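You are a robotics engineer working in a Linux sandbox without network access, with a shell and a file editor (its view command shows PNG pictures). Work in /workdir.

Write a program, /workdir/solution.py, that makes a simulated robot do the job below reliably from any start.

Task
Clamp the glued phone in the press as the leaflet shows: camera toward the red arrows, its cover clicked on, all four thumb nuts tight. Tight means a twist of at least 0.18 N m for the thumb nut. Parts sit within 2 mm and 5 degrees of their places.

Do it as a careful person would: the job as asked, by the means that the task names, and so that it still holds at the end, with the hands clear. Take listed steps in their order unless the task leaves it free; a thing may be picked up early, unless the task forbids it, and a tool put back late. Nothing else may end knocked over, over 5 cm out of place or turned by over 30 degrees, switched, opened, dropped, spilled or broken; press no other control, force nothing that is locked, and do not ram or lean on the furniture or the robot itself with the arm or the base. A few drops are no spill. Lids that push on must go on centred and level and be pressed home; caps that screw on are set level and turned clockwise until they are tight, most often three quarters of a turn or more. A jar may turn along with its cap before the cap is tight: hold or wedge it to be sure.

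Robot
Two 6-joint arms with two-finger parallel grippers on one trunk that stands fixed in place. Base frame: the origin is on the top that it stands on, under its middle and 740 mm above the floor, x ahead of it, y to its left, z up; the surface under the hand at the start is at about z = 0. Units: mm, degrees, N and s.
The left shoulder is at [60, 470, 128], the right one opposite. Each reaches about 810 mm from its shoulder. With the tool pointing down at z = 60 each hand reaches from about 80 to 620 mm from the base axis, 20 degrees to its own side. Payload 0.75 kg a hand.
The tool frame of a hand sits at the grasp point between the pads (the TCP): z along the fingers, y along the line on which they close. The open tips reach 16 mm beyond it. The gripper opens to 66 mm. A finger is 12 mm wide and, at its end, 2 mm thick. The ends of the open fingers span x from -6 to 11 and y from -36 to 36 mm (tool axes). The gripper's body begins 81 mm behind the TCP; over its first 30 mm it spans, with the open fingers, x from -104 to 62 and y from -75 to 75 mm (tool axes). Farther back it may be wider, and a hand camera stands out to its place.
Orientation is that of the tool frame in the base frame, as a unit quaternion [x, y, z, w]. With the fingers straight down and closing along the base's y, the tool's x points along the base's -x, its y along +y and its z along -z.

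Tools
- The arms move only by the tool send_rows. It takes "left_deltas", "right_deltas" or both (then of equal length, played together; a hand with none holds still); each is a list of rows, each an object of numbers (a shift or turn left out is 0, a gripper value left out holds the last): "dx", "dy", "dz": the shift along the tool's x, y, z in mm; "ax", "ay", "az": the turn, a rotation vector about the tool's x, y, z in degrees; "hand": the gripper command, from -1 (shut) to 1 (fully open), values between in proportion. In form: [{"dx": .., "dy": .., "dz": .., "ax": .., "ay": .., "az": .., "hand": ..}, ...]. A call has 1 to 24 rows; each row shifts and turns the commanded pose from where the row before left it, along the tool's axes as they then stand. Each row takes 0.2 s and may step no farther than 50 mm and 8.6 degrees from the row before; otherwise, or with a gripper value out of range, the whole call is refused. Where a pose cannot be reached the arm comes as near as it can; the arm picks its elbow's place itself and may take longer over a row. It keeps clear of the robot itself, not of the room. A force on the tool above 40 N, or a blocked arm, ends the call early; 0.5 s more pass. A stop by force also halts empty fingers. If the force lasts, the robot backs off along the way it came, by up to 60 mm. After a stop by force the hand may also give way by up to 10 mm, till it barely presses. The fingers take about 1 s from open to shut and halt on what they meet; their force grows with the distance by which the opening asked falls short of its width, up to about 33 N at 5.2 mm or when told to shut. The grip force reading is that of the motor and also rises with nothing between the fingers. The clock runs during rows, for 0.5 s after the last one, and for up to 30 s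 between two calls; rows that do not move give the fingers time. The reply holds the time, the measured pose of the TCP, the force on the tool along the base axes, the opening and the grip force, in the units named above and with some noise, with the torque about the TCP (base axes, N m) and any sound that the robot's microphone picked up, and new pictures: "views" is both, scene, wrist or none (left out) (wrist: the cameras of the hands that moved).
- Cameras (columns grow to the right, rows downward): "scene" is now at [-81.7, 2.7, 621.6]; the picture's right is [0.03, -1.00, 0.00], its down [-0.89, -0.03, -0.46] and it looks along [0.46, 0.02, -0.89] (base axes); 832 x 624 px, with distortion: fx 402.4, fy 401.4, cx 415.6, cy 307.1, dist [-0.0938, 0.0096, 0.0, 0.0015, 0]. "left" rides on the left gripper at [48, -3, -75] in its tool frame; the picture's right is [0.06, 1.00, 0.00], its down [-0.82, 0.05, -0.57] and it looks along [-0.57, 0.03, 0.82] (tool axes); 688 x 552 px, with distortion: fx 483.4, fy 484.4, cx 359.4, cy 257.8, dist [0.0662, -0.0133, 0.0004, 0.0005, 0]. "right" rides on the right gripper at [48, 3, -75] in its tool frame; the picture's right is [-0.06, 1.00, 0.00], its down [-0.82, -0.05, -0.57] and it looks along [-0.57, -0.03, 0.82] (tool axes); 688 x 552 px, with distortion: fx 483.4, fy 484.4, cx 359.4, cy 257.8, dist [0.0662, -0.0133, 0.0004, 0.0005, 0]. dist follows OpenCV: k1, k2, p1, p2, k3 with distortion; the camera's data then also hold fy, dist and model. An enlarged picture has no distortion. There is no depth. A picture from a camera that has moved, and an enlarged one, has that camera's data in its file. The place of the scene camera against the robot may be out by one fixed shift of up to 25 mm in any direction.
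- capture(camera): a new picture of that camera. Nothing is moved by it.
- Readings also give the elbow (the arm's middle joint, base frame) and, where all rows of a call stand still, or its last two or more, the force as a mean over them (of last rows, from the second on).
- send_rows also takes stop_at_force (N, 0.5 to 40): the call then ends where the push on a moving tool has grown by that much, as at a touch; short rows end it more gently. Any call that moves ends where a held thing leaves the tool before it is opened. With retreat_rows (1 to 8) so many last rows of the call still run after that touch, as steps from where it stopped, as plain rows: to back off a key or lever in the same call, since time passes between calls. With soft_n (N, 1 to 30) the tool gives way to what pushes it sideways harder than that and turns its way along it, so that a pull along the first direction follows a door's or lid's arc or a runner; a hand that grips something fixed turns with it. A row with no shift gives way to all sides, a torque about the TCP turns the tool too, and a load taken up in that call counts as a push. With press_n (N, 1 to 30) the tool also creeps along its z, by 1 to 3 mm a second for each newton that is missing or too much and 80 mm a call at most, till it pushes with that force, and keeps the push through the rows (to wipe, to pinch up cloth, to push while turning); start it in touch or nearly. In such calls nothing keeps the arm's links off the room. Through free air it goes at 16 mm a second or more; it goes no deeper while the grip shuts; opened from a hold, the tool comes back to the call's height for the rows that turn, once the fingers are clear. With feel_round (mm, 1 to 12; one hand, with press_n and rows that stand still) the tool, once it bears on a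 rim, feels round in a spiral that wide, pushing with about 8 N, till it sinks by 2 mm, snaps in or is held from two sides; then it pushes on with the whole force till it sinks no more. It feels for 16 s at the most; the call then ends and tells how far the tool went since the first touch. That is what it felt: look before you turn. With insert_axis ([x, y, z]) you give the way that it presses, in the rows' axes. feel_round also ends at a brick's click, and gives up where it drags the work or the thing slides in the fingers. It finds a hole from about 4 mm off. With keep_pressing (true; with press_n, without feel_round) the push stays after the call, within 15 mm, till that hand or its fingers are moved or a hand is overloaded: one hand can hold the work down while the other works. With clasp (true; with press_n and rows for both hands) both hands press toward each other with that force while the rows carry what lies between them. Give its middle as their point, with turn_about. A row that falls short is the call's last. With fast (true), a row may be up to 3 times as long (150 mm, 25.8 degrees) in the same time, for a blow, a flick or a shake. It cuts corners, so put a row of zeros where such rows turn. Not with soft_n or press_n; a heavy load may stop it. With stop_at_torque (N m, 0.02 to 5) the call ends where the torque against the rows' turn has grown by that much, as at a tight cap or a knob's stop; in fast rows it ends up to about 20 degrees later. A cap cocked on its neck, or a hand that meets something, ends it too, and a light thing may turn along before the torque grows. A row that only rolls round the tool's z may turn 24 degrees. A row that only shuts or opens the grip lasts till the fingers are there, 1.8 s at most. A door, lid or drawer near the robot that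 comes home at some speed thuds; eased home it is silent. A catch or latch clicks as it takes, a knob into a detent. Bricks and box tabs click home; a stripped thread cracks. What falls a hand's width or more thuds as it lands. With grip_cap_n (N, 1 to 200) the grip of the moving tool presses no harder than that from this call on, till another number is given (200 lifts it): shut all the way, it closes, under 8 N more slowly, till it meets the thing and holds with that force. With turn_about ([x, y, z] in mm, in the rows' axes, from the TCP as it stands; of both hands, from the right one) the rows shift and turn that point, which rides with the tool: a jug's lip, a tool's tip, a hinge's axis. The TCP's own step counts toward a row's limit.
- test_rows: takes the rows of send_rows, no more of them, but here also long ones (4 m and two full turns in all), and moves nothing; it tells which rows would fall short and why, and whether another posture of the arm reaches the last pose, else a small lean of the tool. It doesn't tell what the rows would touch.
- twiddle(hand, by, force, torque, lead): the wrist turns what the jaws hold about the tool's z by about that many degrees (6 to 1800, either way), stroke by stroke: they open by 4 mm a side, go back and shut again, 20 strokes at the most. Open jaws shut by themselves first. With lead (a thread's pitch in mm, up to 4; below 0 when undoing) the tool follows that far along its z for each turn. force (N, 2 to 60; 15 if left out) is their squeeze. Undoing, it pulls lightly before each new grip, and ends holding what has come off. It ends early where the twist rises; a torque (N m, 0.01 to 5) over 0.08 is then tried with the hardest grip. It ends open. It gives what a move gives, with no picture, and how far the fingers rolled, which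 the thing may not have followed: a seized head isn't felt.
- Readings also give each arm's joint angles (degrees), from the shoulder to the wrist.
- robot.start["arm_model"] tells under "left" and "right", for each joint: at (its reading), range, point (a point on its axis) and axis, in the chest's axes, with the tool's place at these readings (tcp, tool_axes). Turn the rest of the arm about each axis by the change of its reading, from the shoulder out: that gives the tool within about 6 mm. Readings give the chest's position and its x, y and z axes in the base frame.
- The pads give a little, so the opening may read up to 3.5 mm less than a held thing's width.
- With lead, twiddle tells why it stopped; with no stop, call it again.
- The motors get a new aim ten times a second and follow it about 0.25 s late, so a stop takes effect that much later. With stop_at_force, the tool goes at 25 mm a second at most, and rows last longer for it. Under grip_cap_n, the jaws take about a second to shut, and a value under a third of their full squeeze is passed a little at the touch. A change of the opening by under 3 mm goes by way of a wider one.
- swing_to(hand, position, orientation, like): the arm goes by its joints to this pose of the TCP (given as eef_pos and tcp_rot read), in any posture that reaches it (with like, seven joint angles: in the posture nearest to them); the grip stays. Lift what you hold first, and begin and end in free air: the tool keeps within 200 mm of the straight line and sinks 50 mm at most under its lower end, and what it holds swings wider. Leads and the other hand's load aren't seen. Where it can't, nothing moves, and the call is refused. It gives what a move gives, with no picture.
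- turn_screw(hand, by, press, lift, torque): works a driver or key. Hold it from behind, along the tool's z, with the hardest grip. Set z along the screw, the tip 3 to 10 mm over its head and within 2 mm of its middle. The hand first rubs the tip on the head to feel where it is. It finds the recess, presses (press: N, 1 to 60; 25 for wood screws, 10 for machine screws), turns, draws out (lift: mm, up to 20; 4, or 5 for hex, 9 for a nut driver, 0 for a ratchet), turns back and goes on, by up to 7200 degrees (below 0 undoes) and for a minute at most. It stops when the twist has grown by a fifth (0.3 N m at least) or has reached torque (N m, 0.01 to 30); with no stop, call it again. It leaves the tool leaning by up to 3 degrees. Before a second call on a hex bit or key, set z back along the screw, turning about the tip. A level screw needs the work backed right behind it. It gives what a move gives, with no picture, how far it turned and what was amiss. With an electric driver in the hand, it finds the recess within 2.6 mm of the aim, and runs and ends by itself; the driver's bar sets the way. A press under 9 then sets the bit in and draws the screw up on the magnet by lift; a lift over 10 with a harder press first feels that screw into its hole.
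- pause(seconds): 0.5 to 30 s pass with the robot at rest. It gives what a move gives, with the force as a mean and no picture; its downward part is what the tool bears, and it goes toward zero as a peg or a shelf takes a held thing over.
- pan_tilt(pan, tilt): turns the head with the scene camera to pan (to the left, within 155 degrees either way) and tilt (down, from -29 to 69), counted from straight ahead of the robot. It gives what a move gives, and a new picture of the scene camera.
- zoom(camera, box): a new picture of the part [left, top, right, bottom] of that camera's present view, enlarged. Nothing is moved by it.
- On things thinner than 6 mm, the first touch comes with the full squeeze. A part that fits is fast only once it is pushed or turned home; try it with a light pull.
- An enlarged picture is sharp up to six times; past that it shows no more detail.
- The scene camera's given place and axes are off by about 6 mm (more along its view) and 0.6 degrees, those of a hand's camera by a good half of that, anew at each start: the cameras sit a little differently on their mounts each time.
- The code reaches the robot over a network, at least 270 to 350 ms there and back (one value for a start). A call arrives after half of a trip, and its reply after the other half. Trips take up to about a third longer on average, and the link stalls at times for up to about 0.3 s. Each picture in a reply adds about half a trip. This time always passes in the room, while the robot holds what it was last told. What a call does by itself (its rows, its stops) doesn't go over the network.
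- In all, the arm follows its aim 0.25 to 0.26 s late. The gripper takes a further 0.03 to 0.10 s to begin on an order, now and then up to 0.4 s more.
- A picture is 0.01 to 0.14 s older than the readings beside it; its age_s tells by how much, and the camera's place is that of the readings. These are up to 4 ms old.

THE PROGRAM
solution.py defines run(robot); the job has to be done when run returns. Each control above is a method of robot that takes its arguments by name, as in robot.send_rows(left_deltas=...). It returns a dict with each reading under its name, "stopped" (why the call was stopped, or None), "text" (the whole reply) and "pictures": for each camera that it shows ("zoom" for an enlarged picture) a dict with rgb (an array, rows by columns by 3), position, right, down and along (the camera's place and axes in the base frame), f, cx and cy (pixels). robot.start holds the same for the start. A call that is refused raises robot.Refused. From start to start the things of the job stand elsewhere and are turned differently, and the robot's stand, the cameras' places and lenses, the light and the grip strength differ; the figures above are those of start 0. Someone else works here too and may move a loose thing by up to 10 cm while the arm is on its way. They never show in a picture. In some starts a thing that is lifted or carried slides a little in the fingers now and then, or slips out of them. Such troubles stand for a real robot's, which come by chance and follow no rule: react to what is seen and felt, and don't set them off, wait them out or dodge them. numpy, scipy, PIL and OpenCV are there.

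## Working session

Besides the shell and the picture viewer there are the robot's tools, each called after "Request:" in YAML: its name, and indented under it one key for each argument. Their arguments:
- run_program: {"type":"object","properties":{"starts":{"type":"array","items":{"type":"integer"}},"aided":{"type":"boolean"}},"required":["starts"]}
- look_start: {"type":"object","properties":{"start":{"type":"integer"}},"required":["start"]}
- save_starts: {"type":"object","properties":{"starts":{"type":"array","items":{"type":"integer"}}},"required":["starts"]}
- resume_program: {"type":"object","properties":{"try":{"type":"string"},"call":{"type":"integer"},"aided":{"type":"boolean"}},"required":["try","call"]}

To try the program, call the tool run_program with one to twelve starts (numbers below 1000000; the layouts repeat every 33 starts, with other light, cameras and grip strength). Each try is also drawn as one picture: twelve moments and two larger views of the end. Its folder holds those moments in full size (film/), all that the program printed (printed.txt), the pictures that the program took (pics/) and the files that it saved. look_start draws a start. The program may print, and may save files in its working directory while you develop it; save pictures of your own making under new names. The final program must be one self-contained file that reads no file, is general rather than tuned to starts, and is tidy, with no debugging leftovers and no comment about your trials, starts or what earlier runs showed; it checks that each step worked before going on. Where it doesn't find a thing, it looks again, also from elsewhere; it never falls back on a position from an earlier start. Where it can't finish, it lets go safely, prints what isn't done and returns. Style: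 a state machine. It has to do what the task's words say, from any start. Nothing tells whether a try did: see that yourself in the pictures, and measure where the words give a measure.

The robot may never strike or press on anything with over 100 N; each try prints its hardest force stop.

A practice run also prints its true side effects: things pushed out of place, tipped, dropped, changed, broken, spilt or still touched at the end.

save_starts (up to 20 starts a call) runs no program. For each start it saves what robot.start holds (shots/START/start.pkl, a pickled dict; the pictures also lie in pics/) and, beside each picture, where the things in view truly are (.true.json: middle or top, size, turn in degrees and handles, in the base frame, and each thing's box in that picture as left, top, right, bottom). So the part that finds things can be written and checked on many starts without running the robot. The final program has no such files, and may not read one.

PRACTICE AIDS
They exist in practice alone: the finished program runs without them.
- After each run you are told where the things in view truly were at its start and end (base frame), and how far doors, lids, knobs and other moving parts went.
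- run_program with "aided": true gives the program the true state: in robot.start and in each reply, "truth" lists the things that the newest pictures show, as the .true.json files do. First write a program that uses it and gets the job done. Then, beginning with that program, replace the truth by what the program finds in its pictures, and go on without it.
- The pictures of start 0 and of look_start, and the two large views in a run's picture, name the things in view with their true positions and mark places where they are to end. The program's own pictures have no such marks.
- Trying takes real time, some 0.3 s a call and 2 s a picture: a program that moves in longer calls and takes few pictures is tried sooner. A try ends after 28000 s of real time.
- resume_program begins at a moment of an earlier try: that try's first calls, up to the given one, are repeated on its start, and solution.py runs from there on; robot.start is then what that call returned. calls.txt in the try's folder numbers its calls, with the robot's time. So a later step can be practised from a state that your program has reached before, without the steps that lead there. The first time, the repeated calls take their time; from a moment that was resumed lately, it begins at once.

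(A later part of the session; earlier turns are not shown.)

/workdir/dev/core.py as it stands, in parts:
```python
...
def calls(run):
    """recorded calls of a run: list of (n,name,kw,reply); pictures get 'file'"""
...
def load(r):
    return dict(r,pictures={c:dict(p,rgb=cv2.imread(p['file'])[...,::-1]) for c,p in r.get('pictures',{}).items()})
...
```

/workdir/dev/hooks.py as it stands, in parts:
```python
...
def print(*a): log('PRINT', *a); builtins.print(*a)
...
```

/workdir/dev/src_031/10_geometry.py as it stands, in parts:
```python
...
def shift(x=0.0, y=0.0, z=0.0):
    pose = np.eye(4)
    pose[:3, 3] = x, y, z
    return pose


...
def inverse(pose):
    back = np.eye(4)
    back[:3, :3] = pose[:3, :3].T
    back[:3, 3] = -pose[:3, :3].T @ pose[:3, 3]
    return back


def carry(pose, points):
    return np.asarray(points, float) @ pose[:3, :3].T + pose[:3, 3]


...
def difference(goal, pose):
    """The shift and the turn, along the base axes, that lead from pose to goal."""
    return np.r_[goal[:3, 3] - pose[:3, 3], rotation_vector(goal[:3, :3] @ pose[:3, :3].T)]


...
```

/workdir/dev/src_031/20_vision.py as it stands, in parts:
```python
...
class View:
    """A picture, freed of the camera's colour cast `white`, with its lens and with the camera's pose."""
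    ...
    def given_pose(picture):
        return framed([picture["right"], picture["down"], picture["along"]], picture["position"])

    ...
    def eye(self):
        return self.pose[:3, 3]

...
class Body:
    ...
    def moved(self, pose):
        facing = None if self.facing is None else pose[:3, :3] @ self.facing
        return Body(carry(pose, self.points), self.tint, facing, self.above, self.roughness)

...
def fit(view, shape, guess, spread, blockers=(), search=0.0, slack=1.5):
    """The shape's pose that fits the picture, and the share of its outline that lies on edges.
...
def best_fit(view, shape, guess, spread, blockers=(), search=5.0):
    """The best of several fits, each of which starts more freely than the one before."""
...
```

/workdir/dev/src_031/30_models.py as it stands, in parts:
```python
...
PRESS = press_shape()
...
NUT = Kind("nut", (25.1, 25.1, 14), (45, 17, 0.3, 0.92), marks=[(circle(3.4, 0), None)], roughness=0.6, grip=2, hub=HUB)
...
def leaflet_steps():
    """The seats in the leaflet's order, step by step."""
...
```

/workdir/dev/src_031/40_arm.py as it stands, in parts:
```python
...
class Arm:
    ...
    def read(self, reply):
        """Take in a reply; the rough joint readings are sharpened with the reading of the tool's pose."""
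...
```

```bash
cd /workdir && cat dev/src/20_vision.py | sed -n '1,75p'; grep -n "NUT\b\|HUB" dev/src/30_models.py; sed -n '/^class Seat/,$p' dev/src/30_models.py | head -60; cat runs/031_start210/pics/722_left.json; cat runs/031_start210/pics/720_zoom.json
```

```text
# ---------------------------------------------------------------------------
# Vision: fitting the outlines of known shapes to the edges in a picture
# ---------------------------------------------------------------------------

BRIGHT = np.array([1, 1, 1]) / 3
DARK = -BRIGHT
RED = np.array([1, -0.5, -0.5])


class View:
    """A picture, freed of the camera's colour cast `white`, with its lens and with the camera's pose."""

    def __init__(self, picture, pose, white=1.0):
        self.rgb = (np.asarray(picture["rgb"]) / white).astype(np.float32)
        self.height, self.width = self.rgb.shape[:2]
        self.pose, self.blurs = pose, {}
        self.focal = np.array([picture["f"], picture.get("fy", picture["f"])], float)
        self.centre = np.array([picture["cx"], picture["cy"]], float)
        self.lens = np.array(picture.get("dist", [0] * 5), float)

    @staticmethod
    def given_pose(picture):
        return framed([picture["right"], picture["down"], picture["along"]], picture["position"])

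    @property
    def eye(self):
        return self.pose[:3, 3]

    def local(self, points):
        return (np.asarray(points, float) - self.eye) @ self.pose[:3, :3]

    def pixels(self, points):
        local = self.local(points)
        depth = np.maximum(local[..., 2], 1)
        x, y = local[..., 0] / depth, local[..., 1] / depth
        k1, k2, p1, p2, k3 = self.lens
        r2 = np.minimum(x * x + y * y, 2.5)
        gain = 1 + r2 * (k1 + r2 * (k2 + r2 * k3))
        bent = np.stack([x * gain + 2 * p1 * x * y + p2 * (r2 + 2 * x * x),
                         y * gain + p1 * (r2 + 2 * y * y) + 2 * p2 * x * y], -1)
        return bent * self.focal + self.centre

    def pixels_per_mm(self, point):
        return self.focal[0] / max(self.local(point)[2], 1)

    def inside(self, pixels, border=0):
        return ((pixels >= border) & (pixels <= np.array([self.width, self.height]) - 1 - border)).all(-1)

    def sample(self, pixels, image=None):
        pixels = np.asarray(pixels, np.float32)
        return cv2.remap(self.rgb if image is None else image, pixels[..., 0], pixels[..., 1],
                         cv2.INTER_LINEAR, borderMode=cv2.BORDER_REPLICATE)

    def colours_at(self, points):
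        return self.sample(self.pixels(points)[None])[0]

    def blurred(self, sigma):
        if sigma not in self.blurs:
            self.blurs[sigma] = cv2.GaussianBlur(self.rgb, (0, 0), sigma)
        return self.blurs[sigma]

    def box_round(self, points):
        """The box in the picture, 4 to 3 and at most a sixfold enlargement, that holds these points."""
        pixels = self.pixels(points)
        low, high = pixels.min(0), pixels.max(0)
        full = np.array([self.width, self.height], float)
        half = full * np.clip(((high - low) / full).max(), 1 / 6, 0.9) / 2
        middle = np.clip((low + high) / 2, half, full - half)
        return [int(round(v)) for v in (*(middle - half), *(middle + half))]


class Body:
    """A convex solid, or a flat patch that is seen from the side `facing`.

    `tint` weighs the colours so that the inside of its outline is the brighter side (None: any contrast).
81:HUB = 16, 4
82:NUT = Kind("nut", (25.1, 25.1, 14), (45, 17, 0.3, 0.92), marks=[(circle(3.4, 0), None)], roughness=0.6, grip=2, hub=HUB)
106:            [Seat(NUT, x, y, 43, STUD_HEIGHT, rest=6, play=1.5, proud=5) for x, y in STUDS]]
class Seat:
    """Where a part belongs, in the press's frame.

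    The part is still free of the press `entry` above its seat, and is let go `rest` above it.
    It counts as in if it is then within `play` sideways and no corner is more than `proud` too high.
    """

    def __init__(self, kind, x, y, floor, clear, yaw=0, rest=0, play=2.0, proud=1.8):
        self.kind, self.pose = kind, shift(x, y, floor + kind.top) @ turn(z=yaw)
        self.entry, self.rest, self.play, self.proud = clear - floor, rest, play, proud


def leaflet_steps():
    """The seats in the leaflet's order, step by step."""
    return [[Seat(GREEN_PAD, 0, 0, 0, GUIDE_HEIGHT)],
            [Seat(PHONE, 0, 0, 6, GUIDE_HEIGHT)],
            [Seat(COVER, 0, 0, 14, 18)],
            [Seat(ORANGE_PAD, 0, 0, 14, 14, play=1.2)],
            [Seat(SLEEVE, x, y, 0, STUD_HEIGHT, rest=7) for x, y in STUDS],
            [Seat(BAR, x, 0, 25, STUD_HEIGHT, yaw=90, rest=3, play=3, proud=3) for x in (35, -35)],
            [Seat(RING, x, y, 35, STUD_HEIGHT) for x, y in STUDS],
            [Seat(NUT, x, y, 43, STUD_HEIGHT, rest=6, play=1.5, proud=5) for x, y in STUDS]]


# Sections through a finger in the tool's frame: z, x from and to, y from and to (counted from its pad).
FINGER = [(16, -1.75, 8.24, -0.14, 1.45), (-10, -10.9, 13.5, 1.0, 12.8), (-60, -30, 26, 2.0, 34)]
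TIP = np.array([3.0, 0.0, 16.0])


def fingers_shape(opening):
    shape = []
    for side in (1, -1):
        rings = [box(x0, x1, y0 + opening / 2, y1 + opening / 2, z, z) * [1, side, 1] for z, x0, x1, y0, y1 in FINGER]
        shape += [Body(np.vstack(pair), DARK) for pair in zip(rings, rings[1:])]
    return shape


def finger_points(opening):
    """Points on the skin of both fingers."""
    sections = np.array(FINGER)[::-1]
    points = []
    for z in (16, 12, 7, 0, -10, -22, -35, -48):
        x0, x1, y0, y1 = (np.interp(z, sections[:, 0], column) for column in sections[:, 1:].T)
        for x, y, side in product(np.linspace(x0, x1, 4), (y0, y1), (1, -1)):
            points.append((x, side * (y + opening / 2), z))
    return np.array(points)


def hand_points():
    """Points that fill the gripper's rail, its two camera housings and the wrist."""
    blocks = [(-36, 32, -75, 75, -115, -81), (-104, -36, -24, 24, -125, -81), (32, 62, -15, 15, -100, -68),
              (-36, 36, -36, 36, -235, -115)]
    grids = [[np.linspace(low, high, (high - low) // 16 + 2) for low, high in np.reshape(block, (3, 2))]
             for block in blocks]
    return np.array([point for grid in grids for point in product(*grid)])


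HAND = hand_points()
{"position": [251.1, 74.5, 210.0], "right": [0.7936, 0.5995, -0.1045], "down": [0.5516, -0.6361, 0.5395], "along": [0.2569, -0.4858, -0.8355], "f": 483.4, "cx": 359.4, "cy": 257.8, "fy": 484.4, "dist": [0.0662, -0.0133, 0.0004, 0.0005, 0], "model": "radial", "age_s": 0.055}{"position": [-81.0, 0.0, 622.1], "right": [0.0008, -1.0, 0.0], "down": [-0.8825, -0.0007, -0.4704], "along": [0.4704, 0.0004, -0.8825], "f": 2400.6, "cx": 740.7, "cy": 566.2, "age_s": 0.036}
```

```bash
cd /workdir && cat dev/src/40_arm.py
```

```text
# ---------------------------------------------------------------------------
# The arms
# ---------------------------------------------------------------------------

JOINTS = [0, 1, 3, 4, 5, 6]
FULL_OPENING = 66.0
LOWEST_ANGLES = np.array([-165, -60, 38, -80, 20, -168])
HIGHEST_ANGLES = np.array([165, 66, 170, 80, 121, 168])
ELBOW_LIMIT = 485.0
POST_CLEARANCE = 100.0
WRIST = np.array([0.0, 0.0, -200.0])
FULL_REACH = 606.0
BEARING = np.array([False, True, True, False, False, False])
LEARNING = np.array([0.4, 0.4, 0.15, 0.15, 0.15, 0.15])


class Setback(Exception):
    """A step did not go as planned."""


class Chain:
    """The kinematics of one arm."""

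    def __init__(self, model, chest):
        self.home = np.array(model["at"], float)[JOINTS]
        self.points = np.array(model["point"], float)[JOINTS] + chest
        axes = np.array(model["axis"], float)[JOINTS]
        self.axes = axes / np.linalg.norm(axes, axis=1, keepdims=True)
        self.tool = framed(model["tool_axes"], np.array(model["tcp"]) + chest)
        self.ends = (np.array(model["range"], float)[JOINTS] + [1, -1]).T

    def links(self, angles):
        """The tool's pose, and a point and the direction of each joint's axis."""
        pose, points, axes = np.eye(4), [], []
        for point, axis, angle in zip(self.points, self.axes, angles - self.home):
            points.append(carry(pose, point))
            axes.append(pose[:3, :3] @ axis)
            joint = turn(*(axis * angle))
            joint[:3, 3] = point - joint[:3, :3] @ point
            pose = pose @ joint
        return pose @ self.tool, np.array(points), np.array(axes)

    def forward(self, angles):
        return self.links(angles)[0]

    def rates(self, angles, point=(0, 0, 0)):
        """The tool's pose, and how a point of the tool shifts and turns with each joint."""
        pose, points, axes = self.links(angles)
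        return pose, np.vstack([np.cross(axes, carry(pose, point) - points).T * np.pi / 180, axes.T])

    def solve(self, goal, angles):
        for _ in range(30):
            pose, rates = self.rates(angles)
            step = np.linalg.solve(rates, difference(goal, pose))
            size = np.abs(step).max()
            angles = angles + step * min(1, 20 / max(size, 1e-9))
            if size < 0.01:
                return angles
        return None


class Arm:
    """One arm with its hand and camera.

    The joints' readings are out by fixed `offsets`, and each joint stops short of its command
    by a lag that depends on the way it came. Poses given to an arm are true ones.
    """

    def __init__(self, rig, side):
        start = rig.robot.start
        self.rig, self.side = rig, side
        self.sign = 1 if side == "left" else -1
        self.chain = Chain(start["arm_model"][side], np.array(start["chest position"], float).round())
        self.shoulder = self.chain.points[1]
        self.offsets, self.footing = np.zeros(6), np.eye(4)
        self.lag_up = np.array([-0.16, 0.1, -0.1, -0.12, -0.28, -0.2])
        self.lag_down = np.array([0.19, 1.9, 0.8, 0.15, 0.25, 0.15])
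        self.failed_moves = 0
        self.read(start)
        self.lose_track()
        self.mount = self.given_mount = inverse(self.reading) @ View.given_pose(start["pictures"][side])
        self.white = np.ones(3)

    def read(self, reply):
        """Take in a reply; the rough joint readings are sharpened with the reading of the tool's pose."""
        self.reading = shift(*reply[self.side + "_eef_pos"])
        self.reading[:3, :3] = Rotation.from_quat(reply[self.side + "_tcp_rot"]).as_matrix()
        self.opening = reply[self.side + "_gripper_width"]
        angles = np.array(reply[self.side + "_joint angles"], float)[JOINTS]
        pose, rates = self.chain.rates(angles)
        weights = np.array([10, 10, 10, 20, 20, 20.0])
        matrix = np.vstack([rates * weights[:, None], np.eye(6) * 28])
        misses = np.r_[difference(self.reading, pose) * weights, np.zeros(6)]
        self.angles = angles + np.linalg.lstsq(matrix, misses, rcond=None)[0]

    def lose_track(self):
        """After a stop the command is not known; it is then near where the arm stands."""
        self.command, self.aims, self.adrift = self.reading, self.angles, True

    def tool_at(self, angles):
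        return self.footing @ self.chain.forward(angles + self.offsets)

    @property
    def tool(self):
        return self.tool_at(self.angles)

    @property
    def fingers(self):
        return fingers_shape(self.opening), self.tool

    def angles_for(self, goal, near=None):
        """The readings at which the tool is truly at the goal; None if there are none."""
        if near is None:
            wrist = carry(goal, WRIST) - self.shoulder
            if np.linalg.norm(wrist) > FULL_REACH - 3:
                return None
            bearing = np.degrees(np.arctan2(wrist[1], wrist[0]))
            half = np.degrees(np.arccos(np.linalg.norm(wrist) / FULL_REACH))
            rise = np.degrees(np.arctan2(wrist[2], np.hypot(*wrist[:2])))
            near = np.array([-self.sign * bearing, 79 - rise - half, 11 + 2 * half, 0, 90 + rise - half, 0])
            near[5] = -self.sign * heading(inverse(self.chain.forward(near)) @ goal)
        angles = self.chain.solve(inverse(self.footing) @ goal, near + self.offsets)
        return None if angles is None else wrapped(angles - self.offsets)

    def workable(self, angles):
        """Whether this posture keeps clear of the joints' ends, a stretched arm, the side wall and the robot's post."""
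        if angles is None or not ((angles > LOWEST_ANGLES) & (angles < HIGHEST_ANGLES)).all():
            return False
        elbow, wrist = self.chain.links(angles)[1][2:4, :2]
        return (angles[2] + self.offsets[2] > LOWEST_ANGLES[2] and self.sign * elbow[1] < ELBOW_LIMIT
                and np.linalg.norm(np.linspace(elbow, wrist, 12), axis=1).min() > POST_CLEARANCE)

    def within_reach(self, goal):
        """The goal, drawn toward the shoulder if it is too far from it."""
        wrist = carry(goal, WRIST) - self.shoulder
        farthest = np.sqrt(max(0.0, (FULL_REACH - 8) ** 2 - wrist[2] ** 2))
        return shift(*wrist[:2] * min(0.0, farthest / np.hypot(*wrist[:2]) - 1)) @ goal

    def way(self, goals, pace):
        """Joint readings along straight lines through the goals."""
        steps = [self.angles]
        for goal in map(self.within_reach, goals):
            first, last = steps[-1], self.angles_for(goal)
            if last is None:
                raise Setback("a pose is out of reach")
            origin = self.tool_at(first)[:3, 3]
            line = goal[:3, 3] - origin
            spin = np.linalg.norm(difference(goal, self.tool_at(first))[3:])
            count = int(max(np.linalg.norm(line) / pace, spin / 6.2, np.abs(last - first).max() / 8)) + 1
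            for share in np.interp(np.arange(1, count + 2) / (count + 1), [0, 0.1, 0.75, 1], [0, 0.07, 0.88, 1]):
                between = first + (last - first) * share
                pose = self.tool_at(between)
                pose[:3, 3] = origin + line * share
                angles = self.angles_for(pose, between)
                steps.append(between if angles is None or np.abs(angles - between).max() > 45 else angles)
        return steps[1:]

    def rows_to(self, command):
        step = inverse(self.command) @ command
        spin = rotation_vector(step)
        count = int(max(np.linalg.norm(step[:3, 3]) / 48, np.linalg.norm(spin) / 8.4)) + 1
        self.command = command
        return [dict(zip(("dx", "dy", "dz", "ax", "ay", "az"),
                         map(float, (*(step[:3, 3] @ turn(*(spin * i / count))[:3, :3] / count), *(spin / count)))))
                for i in range(count)]

    def send(self, rows, **options):
        for first in range(0, len(rows), 24):
            reply = self.rig.call("send_rows", **{self.side + "_deltas": rows[first:first + 24]}, **options)
            stop = reply["stopped"] or ("out of reach" in reply["text"] and "a row was out of reach")
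            if stop:
                self.lose_track()
                if "stop_at_torque" in options and "torque" in stop:
                    break
                raise Setback(f"the {self.side} arm stopped: {stop}")
        return reply

    def lag_scale(self, angles):
        """The shoulder's friction grows with the arm's reach."""
        reach = np.linalg.norm((self.chain.forward(angles)[:3, 3] - self.shoulder)[:2])
        return np.array([1, (reach + 110) / 420, 1, 1, 1, 1])

    def drive(self, steps, opening=None, learn=True, **options):
        """Take the joints through these readings, with commands that make up for their lags.

        A joint that is to stand still is commanded to the middle of its dead band,
        but those that bear the arm's weight keep their commands.
        """
        rows, expected = [], self.angles
        for angles in np.clip(steps, *self.chain.ends):
            sense = np.sign(angles - expected) * (np.abs(angles - expected) > 0.02)
            expected, scale = np.where(sense, angles, expected), self.lag_scale(angles)
            up, down = self.lag_up, self.lag_down * scale
            aims = expected - (up + down + sense * (up - down)) / 2
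            self.aims = np.where(BEARING & (sense == 0), self.aims, aims)
            rows += self.rows_to(self.chain.forward(self.aims))
        if opening is not None:
            rows[0]["hand"] = self.hand_value(opening)
        self.failed_moves += 1
        reply = self.send(rows + [{"dx": 0.0}], **options)
        self.failed_moves = 0
        if learn and not self.adrift:
            miss = LEARNING * np.clip(self.angles - expected, -0.8, 0.8)
            self.lag_up = self.lag_up + miss * (sense > 0)
            self.lag_down = np.maximum(self.lag_down + miss * (sense < 0) / scale, self.lag_up + 0.1)
        return reply

    def go(self, *goals, pace=40, **options):
        self.drive(self.way(goals, pace), **options)

    def miss(self, goal, point):
        """How far a point of the tool, and the tool's heading, are from the goal's."""
        return np.r_[carry(goal, point) - carry(self.tool, point), difference(goal, self.tool)[5]]

    def edge(self, goal, point, down=True, wiggle=0.0, **options):
        """Edge a point of the tool to the goal's: sideways with the wrist alone, then down if told to.

        With a wiggle, the point also goes round in a circle of that radius.
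        """
        miss = self.miss(goal, point)
        rates = self.chain.rates(self.angles + self.offsets, point)[1]

        def sideways(x, y, spin=0.0):
            return np.r_[0, 0, 0, np.linalg.solve(rates[[0, 1, 5], 3:], [x, y, spin])]

        first = self.angles + sideways(*miss[[0, 1, 3]])
        last = first
        if down and miss[2] < 0:
            last = self.angles_for(shift(z=miss[2]) @ self.tool_at(first), first)
            if last is None:
                raise Setback("a pose is out of reach")
            last[0] = first[0]
        count = int(-miss[2] / 4) + 2 if last is not first else 1
        steps = [first + (last - first) * (1 - (1 - share) ** 1.5) for share in np.arange(1, count + 1) / count]
        if wiggle:
            steps += [last + sideways(x, y) for x, y, _ in np.tile(circle(wiggle, 0, count=6), (2, 1))] + [last]
        return self.drive(steps, **options)

    def settle(self, goal, point, within, spin, band, tries):
        """Bring a point of the tool straight over or under the goal's, within a band of heights.

        Where the wrist sticks, it is asked for more each time.
        """
        more = before = np.zeros(2)
        for _ in range(tries):
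            miss = self.miss(goal, point)
            aside = np.hypot(*miss[:2])
            if aside < within and abs(miss[3]) < spin and abs(miss[2]) < band:
                return
            stuck = miss[:2] @ before > 0.6 * before @ before
            more, before = (more + 0.4 * miss[:2]) * stuck, miss[:2]
            if aside > 3 or miss[2] > band:
                self.go(shift(z=band / 2) @ goal, pace=10)
            else:
                self.edge(shift(*more, band / 2) @ goal, point, down=miss[2] < -band)

    @property
    def rolled(self):
        """How far clockwise the hand is told to stand."""
        return -self.sign * self.aims[5]

    def roll_to(self, angle, opening=None, pace=23.9, **options):
        """Set the fingers, if told to, and turn the hand about its axis; returns the twist against it at the end."""
        by = float(angle - self.rolled)
        count = int(abs(by) / pace) + 1
        self.aims, self.command = np.r_[self.aims[:5], -self.sign * angle], self.command @ turn(z=by)
        rows = [] if opening is None else [{"hand": self.hand_value(opening)}]
        return self.send(rows + [{"az": by / count}] * count + [{"az": 0.0}], **options)[self.side + "_moment"][2]

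    def take_bearings(self):
        """Give an absolute command for where the arm stands, from which the rows count anew."""
        self.aims = self.angles - (self.lag_up + self.lag_down * self.lag_scale(self.angles)) / 2
        self.command, self.adrift = self.chain.forward(self.aims), False
        reply = self.rig.call("swing_to", hand=self.side, position=self.command[:3, 3].tolist(),
                              orientation=Rotation.from_matrix(self.command[:3, :3]).as_quat().tolist(),
                              like=np.insert(self.aims, 2, 0).tolist())
        if reply["stopped"]:
            self.lose_track()

    @staticmethod
    def hand_value(opening):
        return float(np.clip(2 * opening / FULL_OPENING - 1, -1, 1))

    def set_opening(self, opening, **options):
        self.send([{"hand": self.hand_value(opening)}], **options)

    def look(self, points=None):
        """A picture of the hand's camera; enlarged on these points, if there are any."""
        if points is None:
            picture = self.rig.robot.capture(camera=self.side)["pictures"][self.side]
        else:
            frame = View(self.rig.robot.start["pictures"][self.side], self.tool @ self.mount).box_round(points)
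            picture = self.rig.robot.zoom(camera=self.side, box=frame)["pictures"]["zoom"]
        return View(picture, self.tool @ self.mount, self.white)

    def looking_at(self, point, yaw, outward, sideways, height):
        """A workable pose from which the hand's camera, so high up, sees the point; None if there is none."""
        toward = point - self.shoulder
        for more in (0, 6, 12, 18):
            attitude = turn(z=np.degrees(np.arctan2(toward[1], toward[0]))) @ turn(x=sideways, y=-outward - more)
            attitude = attitude @ turn(z=yaw) @ DOWN
            eye, sight = carry(attitude, self.mount[:3, 3]), carry(attitude, [-0.42, 0, 0.91])
            pose = shift(*(point - sight * (point[2] - height - eye[2]) / sight[2] - eye)) @ attitude
            if self.workable(self.angles_for(pose)):
                return pose
        return None


class Rig:
    """The robot: two arms and the scene camera."""

    def __init__(self, robot):
        self.robot = robot
        self.arms = [Arm(self, side) for side in ("left", "right")]
        self.scene, self.white = None, np.ones(3)
        self.sounds = []

    def call(self, name, **arguments):
        try:
            reply = getattr(self.robot, name)(**arguments)
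        except self.robot.Refused as refusal:
            raise Setback(f"{name} was refused: {refusal}") from refusal
        for arm in self.arms:
            arm.read(reply)
        self.sounds.append(str(reply.get("heard", "")))
        return reply

    def aim_head(self, pan, tilt_down):
        picture = self.call("pan_tilt", pan=pan, tilt=tilt_down)["pictures"]["scene"]
        self.scene = View(picture, View.given_pose(picture))

    def look(self, points=None):
        """A picture of the scene camera; enlarged on these points, if there are any."""
        if points is None:
            picture = self.robot.capture(camera="scene")["pictures"]["scene"]
        else:
            picture = self.robot.zoom(camera="scene", box=self.scene.box_round(points))["pictures"]["zoom"]
        return View(picture, self.scene.pose, self.white)

    def nearest_arm(self, point):
        return min(self.arms, key=lambda arm: np.linalg.norm(arm.shoulder - point))

    def viewpoints(self, point):
        """Arms, each with a pose in the clear from which its camera sees this point."""
        arms = sorted(self.arms, key=lambda arm: np.linalg.norm(arm.shoulder - point))
        for arm, yaw in product(arms, (0, 60, -60, 120, -120)):
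            pose = arm.looking_at(point, yaw, 0, 0, 200)
            if pose is not None and pose[0, 3] > 30 and np.hypot(*pose[:2, 3]) > 150 and abs(pose[1, 3]) < 400:
                yield arm, pose
```

```bash
cd /workdir && cat > /tmp/h.py <<'E'
exec(open('dev/core.py').read())
num=lambda p:int(os.path.basename(p).split('_')[0])
def view(f):
    p=json.load(open(f[:-4]+'.json')); p['rgb']=cv2.imread(f)[...,::-1]; return View(p,View.given_pose(p))
steps=leaflet_steps(); below=[s for st in steps[:-1] for s in st]
whole=PRESS+[b.moved(s.pose) for s in below for b in s.kind.shape]
for s in [210,136]+list(range(200,210)):
    fs=sorted(glob.glob(f'runs/031_start{s}/pics/*.png'),key=num)
    if s==210: fs=[f for f in fs if num(f)<770]
    last=max(i for i,f in enumerate(fs) if f.endswith('scene.png'))
    Z=[f for f in fs[last:] if f.endswith('zoom.png')]
    Z=Z[-5:-1] if s!=210 else Z[-4:]
    out=f'{s}'
    press=None
    for f in Z:
        v=view(f)
        if press is None:
            d=carry(v.pose,np.r_[(np.array([416,312])-v.centre)/v.focal,1])-v.eye; c=v.eye+d*(46-v.eye[2])/d[2]
            press=fit(v,whole,shift(c[0]+8,c[1],16),[20,20,10,1,1,3],(),25,4)[0]
        bl=[(x.kind.shape,press@x.pose) for x in below+steps[-1]]
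        press,sh=fit(v,PRESS,press,[5,5,10,1,1,2],bl,slack=2)
        out+=f'\n   {num(f)} ({sh:.2f})'
        for seat in steps[-1]:
            p,q=best_fit(v,NUT.shape,shift(z=3)@press@seat.pose,[.3,.3,4,0,0,0],[(PRESS,press)]+bl[:-4],4)
            e=difference(inverse(press)@p,seat.pose); out+=f'  {seat.pose[:2,3].astype(int)}: {e[0]:.1f},{e[1]:.1f} z{e[2]:.1f} ({q:.2f})'
    print(out,flush=True)
E
timeout 400 python3 /tmp/h.py
```

```text
210
   545 (0.89)  [-35  48]: -0.3,0.1 z5.4 (0.98)  [ 35 -48]: -0.3,0.1 z5.7 (0.99)  [35 48]: -0.2,-0.0 z5.3 (1.00)  [-35 -48]: -0.3,0.3 z5.6 (0.99)
   608 (0.97)  [-35  48]: -0.2,0.1 z-0.7 (0.99)  [ 35 -48]: -0.3,0.2 z5.6 (0.99)  [35 48]: -0.2,-0.0 z5.2 (0.99)  [-35 -48]: -0.3,0.4 z5.6 (1.00)
   662 (0.97)  [-35  48]: -0.3,0.1 z-0.7 (0.99)  [ 35 -48]: -0.4,0.2 z-0.2 (0.99)  [35 48]: -0.3,0.0 z5.2 (0.99)  [-35 -48]: -0.3,0.4 z5.7 (1.00)
   720 (0.97)  [-35  48]: -0.2,0.0 z-0.7 (0.99)  [ 35 -48]: -0.3,0.2 z-0.4 (0.99)  [35 48]: -0.3,-0.0 z-0.8 (1.00)  [-35 -48]: -0.2,0.3 z5.5 (1.00)
136
   558 (0.74)  [-35  48]: -0.1,-0.7 z4.2 (0.99)  [ 35 -48]: -0.2,-0.0 z4.2 (0.98)  [35 48]: -0.2,-0.7 z4.5 (1.00)  [-35 -48]: -0.1,0.1 z4.0 (0.99)
   614 (0.93)  [-35  48]: -0.1,-0.5 z-1.8 (0.99)  [ 35 -48]: -0.1,0.2 z4.2 (0.99)  [35 48]: -0.2,-0.5 z4.2 (0.99)  [-35 -48]: -0.0,0.3 z4.1 (1.00)
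   676 (0.93)  [-35  48]: 0.0,-0.6 z-1.9 (0.99)  [ 35 -48]: -0.1,0.2 z-1.8 (0.99)  [35 48]: -0.2,-0.6 z4.3 (1.00)  [-35 -48]: -0.1,0.2 z4.0 (0.99)
   733 (0.94)  [-35  48]: 0.0,-0.6 z-1.9 (0.98)  [ 35 -48]: -0.1,0.1 z-1.8 (1.00)  [35 48]: -0.1,-0.6 z-1.6 (1.00)  [-35 -48]: -0.1,0.2 z4.0 (0.99)
200
   494 (0.70)  [-35  48]: -0.1,-0.2 z3.8 (0.99)  [ 35 -48]: -0.1,0.6 z4.3 (0.98)  [35 48]: -0.1,-0.1 z4.1 (0.98)  [-35 -48]: -0.1,0.6 z4.2 (0.99)
   546 (0.86)  [-35  48]: 0.1,-0.4 z-2.1 (0.98)  [ 35 -48]: -0.1,0.3 z4.1 (0.98)  [35 48]: -0.1,-0.3 z4.1 (0.99)  [-35 -48]: -0.1,0.4 z4.0 (0.98)
   605 (0.90)  [-35  48]: 0.0,-0.3 z-2.1 (1.00)  [ 35 -48]: -0.0,0.5 z-1.8 (0.98)  [35 48]: -0.1,-0.2 z4.1 (1.00)  [-35 -48]: -0.1,0.5 z4.1 (1.00)
   674 (0.89)  [-35  48]: 0.0,-0.3 z-2.1 (0.99)  [ 35 -48]: -0.1,0.5 z-1.8 (0.99)  [35 48]: -0.0,-0.2 z-1.9 (0.99)  [-35 -48]: -0.1,0.4 z4.1 (1.00)
201
   611 (0.71)  [-35  48]: -0.0,-0.4 z3.9 (0.98)  [ 35 -48]: -0.2,0.3 z4.1 (0.98)  [35 48]: -0.1,-0.4 z4.2 (1.00)  [-35 -48]: -0.2,0.3 z4.0 (0.99)
   667 (0.88)  [-35  48]: -0.0,-0.3 z-2.1 (0.99)  [ 35 -48]: -0.2,0.4 z4.2 (0.99)  [35 48]: -0.2,-0.2 z4.1 (0.98)  [-35 -48]: -0.2,0.4 z4.1 (0.99)
   740 (0.92)  [-35  48]: 0.1,-0.3 z-2.1 (0.99)  [ 35 -48]: -0.1,0.4 z-1.8 (1.00)  [35 48]: -0.1,-0.2 z4.2 (0.99)  [-35 -48]: -0.1,0.4 z4.1 (0.99)
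   801 (0.87)  [-35  48]: 0.1,-0.4 z-2.3 (0.98)  [ 35 -48]: -0.1,0.3 z-2.1 (0.99)  [35 48]: -0.0,-0.3 z-2.0 (0.98)  [-35 -48]: -0.1,0.3 z3.9 (0.99)
202
   609 (0.69)  [-35  48]: -0.2,-0.4 z4.1 (0.98)  [ 35 -48]: -0.2,0.2 z4.3 (1.00)  [35 48]: -0.3,-0.4 z4.4 (0.98)  [-35 -48]: -0.1,0.4 z4.1 (0.99)
   666 (0.89)  [-35  48]: -0.1,-0.4 z-2.0 (1.00)  [ 35 -48]: -0.2,0.3 z4.3 (1.00)  [35 48]: -0.2,-0.4 z4.2 (0.98)  [-35 -48]: -0.1,0.4 z4.1 (0.99)
   729 (0.92)  [-35  48]: -0.0,-0.6 z-1.9 (0.96)  [ 35 -48]: -0.1,0.2 z-1.9 (1.00)  [35 48]: -0.2,-0.5 z4.3 (0.98)  [-35 -48]: -0.1,0.2 z4.0 (1.00)
   806 (0.94)  [-35  48]: -0.0,-0.6 z-1.7 (0.98)  [ 35 -48]: -0.0,0.0 z-1.8 (0.99)  [35 48]: -0.0,-0.6 z-1.6 (0.99)  [-35 -48]: -0.1,0.2 z4.1 (1.00)
203
   572 (0.72)  [-35  48]: -0.0,-0.4 z4.0 (1.00)  [ 35 -48]: -0.2,0.4 z4.3 (0.98)  [35 48]: -0.2,-0.3 z4.3 (0.99)  [-35 -48]: -0.1,0.4 z4.1 (1.00)
   629 (0.89)  [-35  48]: 0.1,-0.3 z-2.1 (0.99)  [ 35 -48]: -0.2,0.4 z4.3 (0.98)  [35 48]: -0.2,-0.3 z4.3 (0.99)  [-35 -48]: -0.1,0.4 z4.1 (0.99)
   702 (0.91)  [-35  48]: 0.1,-0.3 z-2.0 (0.99)  [ 35 -48]: -0.1,0.4 z-1.7 (0.99)  [35 48]: -0.1,-0.2 z4.2 (0.98)  [-35 -48]: -0.1,0.4 z4.1 (0.99)
   765 (0.91)  [-35  48]: 0.1,-0.4 z-1.9 (0.98)  [ 35 -48]: -0.1,0.4 z-1.6 (0.99)  [35 48]: -0.1,-0.3 z-1.6 (0.99)  [-35 -48]: -0.1,0.4 z4.2 (1.00)
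204
   511 (0.98)  [-35  48]: -0.2,-0.1 z5.0 (0.99)  [ 35 -48]: -0.3,0.2 z5.4 (0.99)  [35 48]: -0.3,-0.1 z5.1 (0.99)  [-35 -48]: -0.3,0.3 z5.4 (1.00)
   566 (0.86)  [-35  48]: -0.1,-0.2 z-1.0 (1.00)  [ 35 -48]: -0.3,0.1 z5.3 (0.98)  [35 48]: -0.2,-0.2 z5.1 (0.98)  [-35 -48]: -0.3,0.1 z5.3 (1.00)
   629 (0.95)  [-35  48]: -0.2,-0.0 z-1.0 (0.99)  [ 35 -48]: -0.3,0.2 z-0.6 (0.99)  [35 48]: -0.3,-0.0 z5.0 (0.98)  [-35 -48]: -0.3,0.3 z5.4 (1.00)
   680 (0.92)  [-35  48]: -0.2,0.1 z-1.0 (0.99)  [ 35 -48]: -0.3,0.2 z-0.6 (0.99)  [35 48]: -0.2,-0.0 z-1.1 (0.99)  [-35 -48]: -0.3,0.4 z5.5 (1.00)
205
   492 (0.68)  [-35  48]: -0.1,-0.3 z4.0 (0.98)  [ 35 -48]: -0.2,0.5 z4.4 (1.00)  [35 48]: -0.2,-0.2 z4.3 (0.98)  [-35 -48]: -0.2,0.4 z4.2 (1.00)
   539 (0.86)  [-35  48]: 0.1,-0.4 z-2.1 (0.98)  [ 35 -48]: -0.2,0.4 z4.2 (1.00)  [35 48]: -0.2,-0.3 z4.3 (0.98)  [-35 -48]: -0.1,0.4 z4.0 (0.99)
   600 (0.91)  [-35  48]: -0.0,-0.3 z-2.0 (0.99)  [ 35 -48]: -0.1,0.5 z-1.7 (1.00)  [35 48]: -0.2,-0.2 z4.3 (0.98)  [-35 -48]: -0.1,0.5 z4.1 (0.99)
   663 (0.91)  [-35  48]: 0.1,-0.3 z-2.0 (0.98)  [ 35 -48]: -0.2,0.5 z-1.6 (1.00)  [35 48]: -0.0,-0.2 z-1.7 (0.95)  [-35 -48]: -0.1,0.5 z4.3 (0.98)
206
   558 (0.74)  [-35  48]: -0.1,-0.2 z4.1 (0.99)  [ 35 -48]: -0.2,0.6 z4.5 (1.00)  [35 48]: -0.2,-0.1 z4.4 (0.99)  [-35 -48]: -0.2,0.5 z4.4 (0.99)
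   613 (0.93)  [-35  48]: 0.0,-0.3 z-1.9 (0.98)  [ 35 -48]: -0.2,0.5 z4.3 (1.00)  [35 48]: -0.1,-0.2 z4.3 (0.99)  [-35 -48]: -0.2,0.5 z4.2 (0.99)
   696 (0.91)  [-35  48]: 0.0,-0.3 z-2.1 (0.97)  [ 35 -48]: -0.1,0.5 z-1.8 (1.00)  [35 48]: -0.2,-0.1 z4.2 (0.98)  [-35 -48]: -0.2,0.4 z4.1 (0.99)
   753 (0.93)  [-35  48]: 0.1,-0.2 z-2.1 (0.97)  [ 35 -48]: -0.1,0.5 z-1.7 (0.99)  [35 48]: -0.0,-0.1 z-1.8 (0.98)  [-35 -48]: -0.1,0.5 z4.2 (0.99)
207
   537 (0.79)  [-35  48]: -0.1,-0.1 z4.0 (0.97)  [ 35 -48]: -0.2,0.7 z4.6 (0.98)  [35 48]: -0.3,-0.0 z4.3 (0.97)  [-35 -48]: -0.1,0.7 z4.3 (0.99)
   588 (0.86)  [-35  48]: 0.1,-0.4 z-2.0 (1.00)  [ 35 -48]: -0.2,0.4 z4.3 (0.98)  [35 48]: -0.2,-0.4 z4.4 (0.98)  [-35 -48]: -0.1,0.4 z3.9 (0.99)
   648 (0.90)  [-35  48]: 0.0,-0.2 z-2.0 (0.98)  [ 35 -48]: -0.1,0.6 z-1.6 (0.99)  [35 48]: -0.2,-0.1 z4.3 (0.99)  [-35 -48]: -0.1,0.6 z4.3 (0.99)
   706 (0.87)  [-35  48]: 0.1,-0.4 z-1.9 (0.99)  [ 35 -48]: -0.1,0.4 z-1.8 (0.99)  [35 48]: -0.0,-0.3 z-1.7 (0.98)  [-35 -48]: -0.1,0.4 z4.0 (1.00)
208
   578 (0.64)  [-35  48]: -0.1,-0.2 z3.6 (0.97)  [ 35 -48]: -0.2,0.5 z4.1 (1.00)  [35 48]: -0.2,-0.1 z4.1 (0.99)  [-35 -48]: -0.1,0.5 z3.7 (1.00)
   638 (0.90)  [-35  48]: 0.0,-0.1 z-2.3 (0.96)  [ 35 -48]: -0.2,0.6 z4.1 (1.00)  [35 48]: -0.2,-0.0 z4.0 (0.99)  [-35 -48]: -0.1,0.6 z3.8 (0.99)
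   712 (0.87)  [-35  48]: -0.1,-0.1 z-2.0 (0.96)  [ 35 -48]: -0.2,0.6 z-1.6 (0.99)  [35 48]: -0.2,0.0 z4.1 (0.97)  [-35 -48]: -0.1,0.7 z4.1 (1.00)
   774 (0.86)  [-35  48]: -0.0,-0.0 z-2.2 (0.96)  [ 35 -48]: -0.1,0.7 z-1.7 (1.00)  [35 48]: -0.1,0.1 z-2.0 (0.98)  [-35 -48]: -0.1,0.7 z4.0 (1.00)
209
   485 (0.84)  [-35  48]: -0.0,-0.2 z3.9 (0.97)  [ 35 -48]: -0.2,0.5 z4.4 (0.99)  [35 48]: -0.2,-0.1 z4.3 (1.00)  [-35 -48]: -0.1,0.5 z4.2 (0.98)
   539 (0.92)  [-35  48]: -0.0,-0.1 z-2.1 (0.99)  [ 35 -48]: -0.2,0.7 z4.5 (0.99)  [35 48]: -0.2,-0.0 z4.2 (1.00)  [-35 -48]: -0.1,0.6 z4.3 (0.98)
   600 (0.91)  [-35  48]: 0.1,-0.4 z-1.9 (0.98)  [ 35 -48]: -0.1,0.4 z-1.8 (0.99)  [35 48]: -0.1,-0.3 z4.3 (1.00)  [-35 -48]: -0.1,0.3 z4.1 (0.99)
   666 (0.93)  [-35  48]: 0.0,-0.2 z-2.0 (0.98)  [ 35 -48]: -0.2,0.5 z-1.6 (0.99)  [35 48]: -0.1,-0.2 z-1.7 (0.97)  [-35 -48]: -0.1,0.5 z4.2 (0.99)
```

```bash
cd /workdir && ls runs/031_start210/film && python3 - <<'E'
import cv2,glob,numpy as np
fs=sorted(glob.glob('runs/031_start210/film/*.png'))
ims=[]
for f in fs[5:8]:
    i=cv2.imread(f); print(f,i.shape); h,w=i.shape[:2]
    ims.append(cv2.resize(i[int(h*.25):int(h*.58),int(w*.33):int(w*.56)],None,fx=3.2,fy=3.2,interpolation=cv2.INTER_CUBIC))
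cv2.imwrite('/tmp/m.png',np.hstack(ims))
for s in (210,209,206,204):
    L=[l.split() for l in open(f'runs/031_start{s}/calls.txt')]
    t=[float(l[1]) for l in L]
    n=max(i for i,l in enumerate(L[:725]) if l[3]=='zoom' and L[i-1][3]=='zoom')
    print(s,' '.join((f'{t[i]-t[i-1]:.1f}' if L[i][3]=='send_rows' else '\n  Z' if L[i][3]=='zoom' else L[i][3][:3]) for i in range(n,min(len(L),725 if s==210 else 9999))))
E
```

```text
00_0s.png
01_98s.png
02_221s.png
03_517s.png
04_682s.png
05_973s.png
06_1407s.png
07_1608s.png
08_1825s.png
09_2143s.png
10_2471s.png
11_2902s.png
runs/031_start210/film/05_973s.png (400, 640, 3)
runs/031_start210/film/06_1407s.png (400, 640, 3)
runs/031_start210/film/07_1608s.png (400, 640, 3)
210 
  Z 3.6 cap 2.9 2.0 1.7 8.8 4.0 1.2 8.8 4.0 9.5 4.2 7.9 4.0 1.4 1.7 1.4 7.8 4.0 9.3 4.0 1.3 8.6 4.0 4.8 1.2 1.9 1.6 swi 2.0 cap 2.0 2.0 1.4 1.3 1.4 1.2 1.4 1.2 1.2 1.3 1.2 1.2 1.2 1.3 1.3 1.2 1.7 1.5 1.2 1.2 1.3 1.3 1.2 1.2 1.6 2.5 cap 3.7 
  Z 3.5 cap 2.9 1.9 1.2 8.6 4.5 1.4 10.2 4.1 1.6 1.4 8.0 4.0 9.6 4.0 1.5 1.2 1.4 6.1 4.1 9.0 4.1 9.9 4.0 1.5 1.5 1.3 6.9 1.2 1.8 1.7 swi 1.5 cap 1.7 2.1 1.4 1.5 1.2 1.3 1.2 1.3 1.4 1.3 1.2 1.6 2.3 cap 3.7 
  Z 3.1 cap 2.9 2.1 1.6 8.2 4.0 1.4 8.8 4.0 1.4 1.6 1.4 9.4 4.0 1.3 7.9 4.0 1.4 1.4 7.7 4.3 7.0 4.0 1.5 1.4 1.2 6.6 4.1 1.4 1.3 5.8 1.2 1.7 1.7 swi 2.0 cap 1.8 2.1 1.6 1.2 1.3 1.2 1.3 1.2 1.2 1.2 1.2 1.3 1.2 1.6 3.0 cap 3.0 
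  Z 3.5 cap 3.0 2.0 1.5 1.4 5.8 4.0 1.7 10.0 4.2 6.4 4.0 6.1 4.0 1.5 1.6 6.5 4.1 1.4 1.4 10.0 4.1 1.4 1.4 6.4 4.1 1.5 1.4 7.2 4.4 6.1 4.2 1.2 7.2 4.1 1.5 1.4 6.0 4.3 1.2 6.0 1.3 1.6 5.7 5.7 1.0 
  Z 3.6 cap 1.4 1.8
209 
  Z 3.8 cap 3.0 2.1 1.8 7.2 4.5 8.7 4.1 1.3 8.4 4.5 8.5 4.2 1.5 1.8 8.7 4.5 10.1 4.6 9.1 4.5 1.5 1.7 4.4 1.3 1.7 1.7 swi 1.5 cap 2.0 2.0 1.8 1.3 1.3 1.2 1.4 1.3 1.3 1.5 1.4 1.3 1.3 1.3 1.7 1.7 2.5 cap 3.7 
  Z 3.9 cap 3.0 2.1 1.3 1.3 8.5 4.3 1.5 1.7 8.7 4.1 1.5 1.5 10.1 4.3 1.4 1.7 9.1 4.0 1.6 1.5 6.7 4.1 9.1 4.0 1.6 1.5 9.5 4.2 1.3 4.7 1.8 1.9 1.8 swi 1.9 cap 1.8 2.1 1.7 1.4 1.5 1.3 1.2 1.3 1.3 1.3 1.3 1.3 1.3 1.3 1.2 1.7 2.1 cap 3.6 
  Z 3.9 cap 3.1 2.2 1.6 1.3 8.3 4.4 1.5 1.5 1.3 1.3 9.2 4.5 1.5 1.5 1.3 6.1 4.5 1.6 1.5 6.7 4.7 1.2 6.7 4.3 1.5 1.5 7.1 4.6 1.4 1.5 5.9 4.5 1.6 1.8 5.8 1.3 1.7 1.7 swi 2.5 cap 2.0 2.2 1.7 1.6 1.3 1.4 1.3 1.3 1.2 1.4 1.3 1.3 1.2 1.4 1.8 1.7 2.3 cap 3.7 
  Z 3.9 cap 3.0 2.1 1.8 9.3 4.2 1.6 1.5 8.7 4.0 1.7 1.5 1.4 8.7 4.1 1.5 1.5 9.3 4.0 1.5 1.8 9.1 4.2 1.5 1.5 10.0 4.0 1.6 1.7 9.3 4.1 4.8 1.3 1.9 1.7 swi 2.9 cap 2.2 2.2 1.6 1.6 1.4 1.2 1.3 1.3 1.3 1.3 1.3 1.2 1.4 2.1 2.9 cap 3.7 
  Z
206 
  Z 3.9 cap 3.0 2.0 1.4 1.3 8.2 4.5 1.2 9.5 4.0 1.5 8.0 4.6 1.6 1.3 1.3 9.0 4.4 9.9 4.5 1.5 1.4 7.2 4.5 7.0 4.5 4.5 2.2 1.9 1.7 swi 2.1 cap 1.9 2.1 1.6 1.3 1.2 1.3 1.2 1.4 1.3 1.2 1.3 1.3 1.2 2.0 2.0 cap 3.7 
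  Z 3.8 cap 3.0 2.0 1.4 1.5 1.4 1.5 1.2 1.7 7.2 4.1 1.4 1.5 10.4 4.1 1.4 1.5 1.3 1.2 7.0 4.5 1.5 1.4 6.7 4.0 1.5 1.5 6.2 4.1 1.4 1.4 1.3 1.5 1.2 10.3 4.0 1.6 10.3 4.0 1.3 3.8 1.3 1.8 1.7 swi 1.6 cap 1.7 2.1 1.4 1.4 1.5 1.5 1.2 1.3 1.2 1.3 1.2 1.7 1.2 1.5 1.2 1.2 1.3 1.2 1.3 1.2 1.2 1.3 1.2 1.3 1.2 1.2 1.3 1.9 3.0 cap 3.5 
  Z 4.0 cap 3.1 2.1 1.6 1.4 9.9 4.4 1.5 1.5 8.2 4.2 1.4 1.5 8.4 4.5 1.2 8.3 4.8 7.7 4.4 1.5 1.4 9.6 4.5 9.8 4.5 5.7 1.2 1.9 1.6 swi 2.1 cap 1.7 2.0 1.7 1.3 1.2 1.2 1.3 1.3 1.2 1.3 1.2 1.3 1.2 1.2 1.3 1.3 1.8 1.9 cap 3.6 
  Z 4.1 cap 2.9 2.1 1.6 1.5 7.4 4.1 9.2 4.1 1.5 1.4 1.2 6.0 4.1 1.4 8.1 4.0 1.5 1.4 6.5 4.0 6.2 4.1 1.5 1.4 1.3 7.4 4.1 1.3 6.2 1.2 1.7 1.6 swi 1.7 cap 1.7 2.1 1.6 1.4 1.3 1.2 1.3 1.2 1.3 1.3 1.3 1.3 1.2 1.2 1.7 1.6 2.1 cap 3.6 
  Z
204 
  Z 3.6 cap 3.0 2.0 1.7 9.5 4.0 9.7 4.0 7.8 4.1 1.4 1.7 9.4 4.1 1.2 8.8 4.1 1.5 1.6 9.2 4.1 9.0 4.1 1.5 1.4 6.5 1.2 1.6 1.7 swi 1.9 cap 1.9 2.1 1.4 1.3 1.2 1.3 1.3 1.2 1.3 1.2 1.3 1.2 1.3 1.7 1.8 cap 3.7 
  Z 3.6 cap 2.9 2.1 1.3 1.3 10.3 4.0 1.5 1.6 1.3 1.4 5.9 4.2 1.4 1.3 1.4 5.9 4.0 1.6 10.3 4.1 1.4 1.4 10.3 4.1 1.4 1.4 8.2 4.1 1.4 1.9 8.6 4.1 1.4 1.4 5.5 1.3 1.6 1.7 swi 2.5 cap 2.0 2.1 1.6 1.3 1.2 1.3 1.2 1.3 1.3 1.2 1.2 1.2 1.9 2.4 cap 3.8 
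  Z 3.3 cap 2.9 2.0 1.7 10.0 4.0 9.7 4.1 1.5 1.4 10.3 4.1 1.4 1.7 10.2 4.0 10.3 4.0 1.5 1.6 10.3 4.0 10.1 4.3 4.8 1.3 1.6 1.7 swi 1.6 cap 1.7 2.1 1.7 1.4 1.4 1.3 1.2 1.3 1.2 1.3 1.2 1.2 1.9 1.8 cap 3.2 
  Z 3.5 cap 2.9 2.1 1.7 10.0 4.1 8.8 4.1 1.4 1.5 9.1 4.1 1.2 6.2 4.1 1.4 1.7 1.3 1.2 1.3 1.4 6.3 4.2 6.6 4.0 1.4 10.3 4.0 5.8 1.3 1.8 1.7 swi 1.8 cap 1.8 2.0 1.7 1.2 1.2 1.3 1.3 1.7 1.2 1.2 1.3 1.3 1.3 1.6 2.1 cap 3.6 
  Z
```

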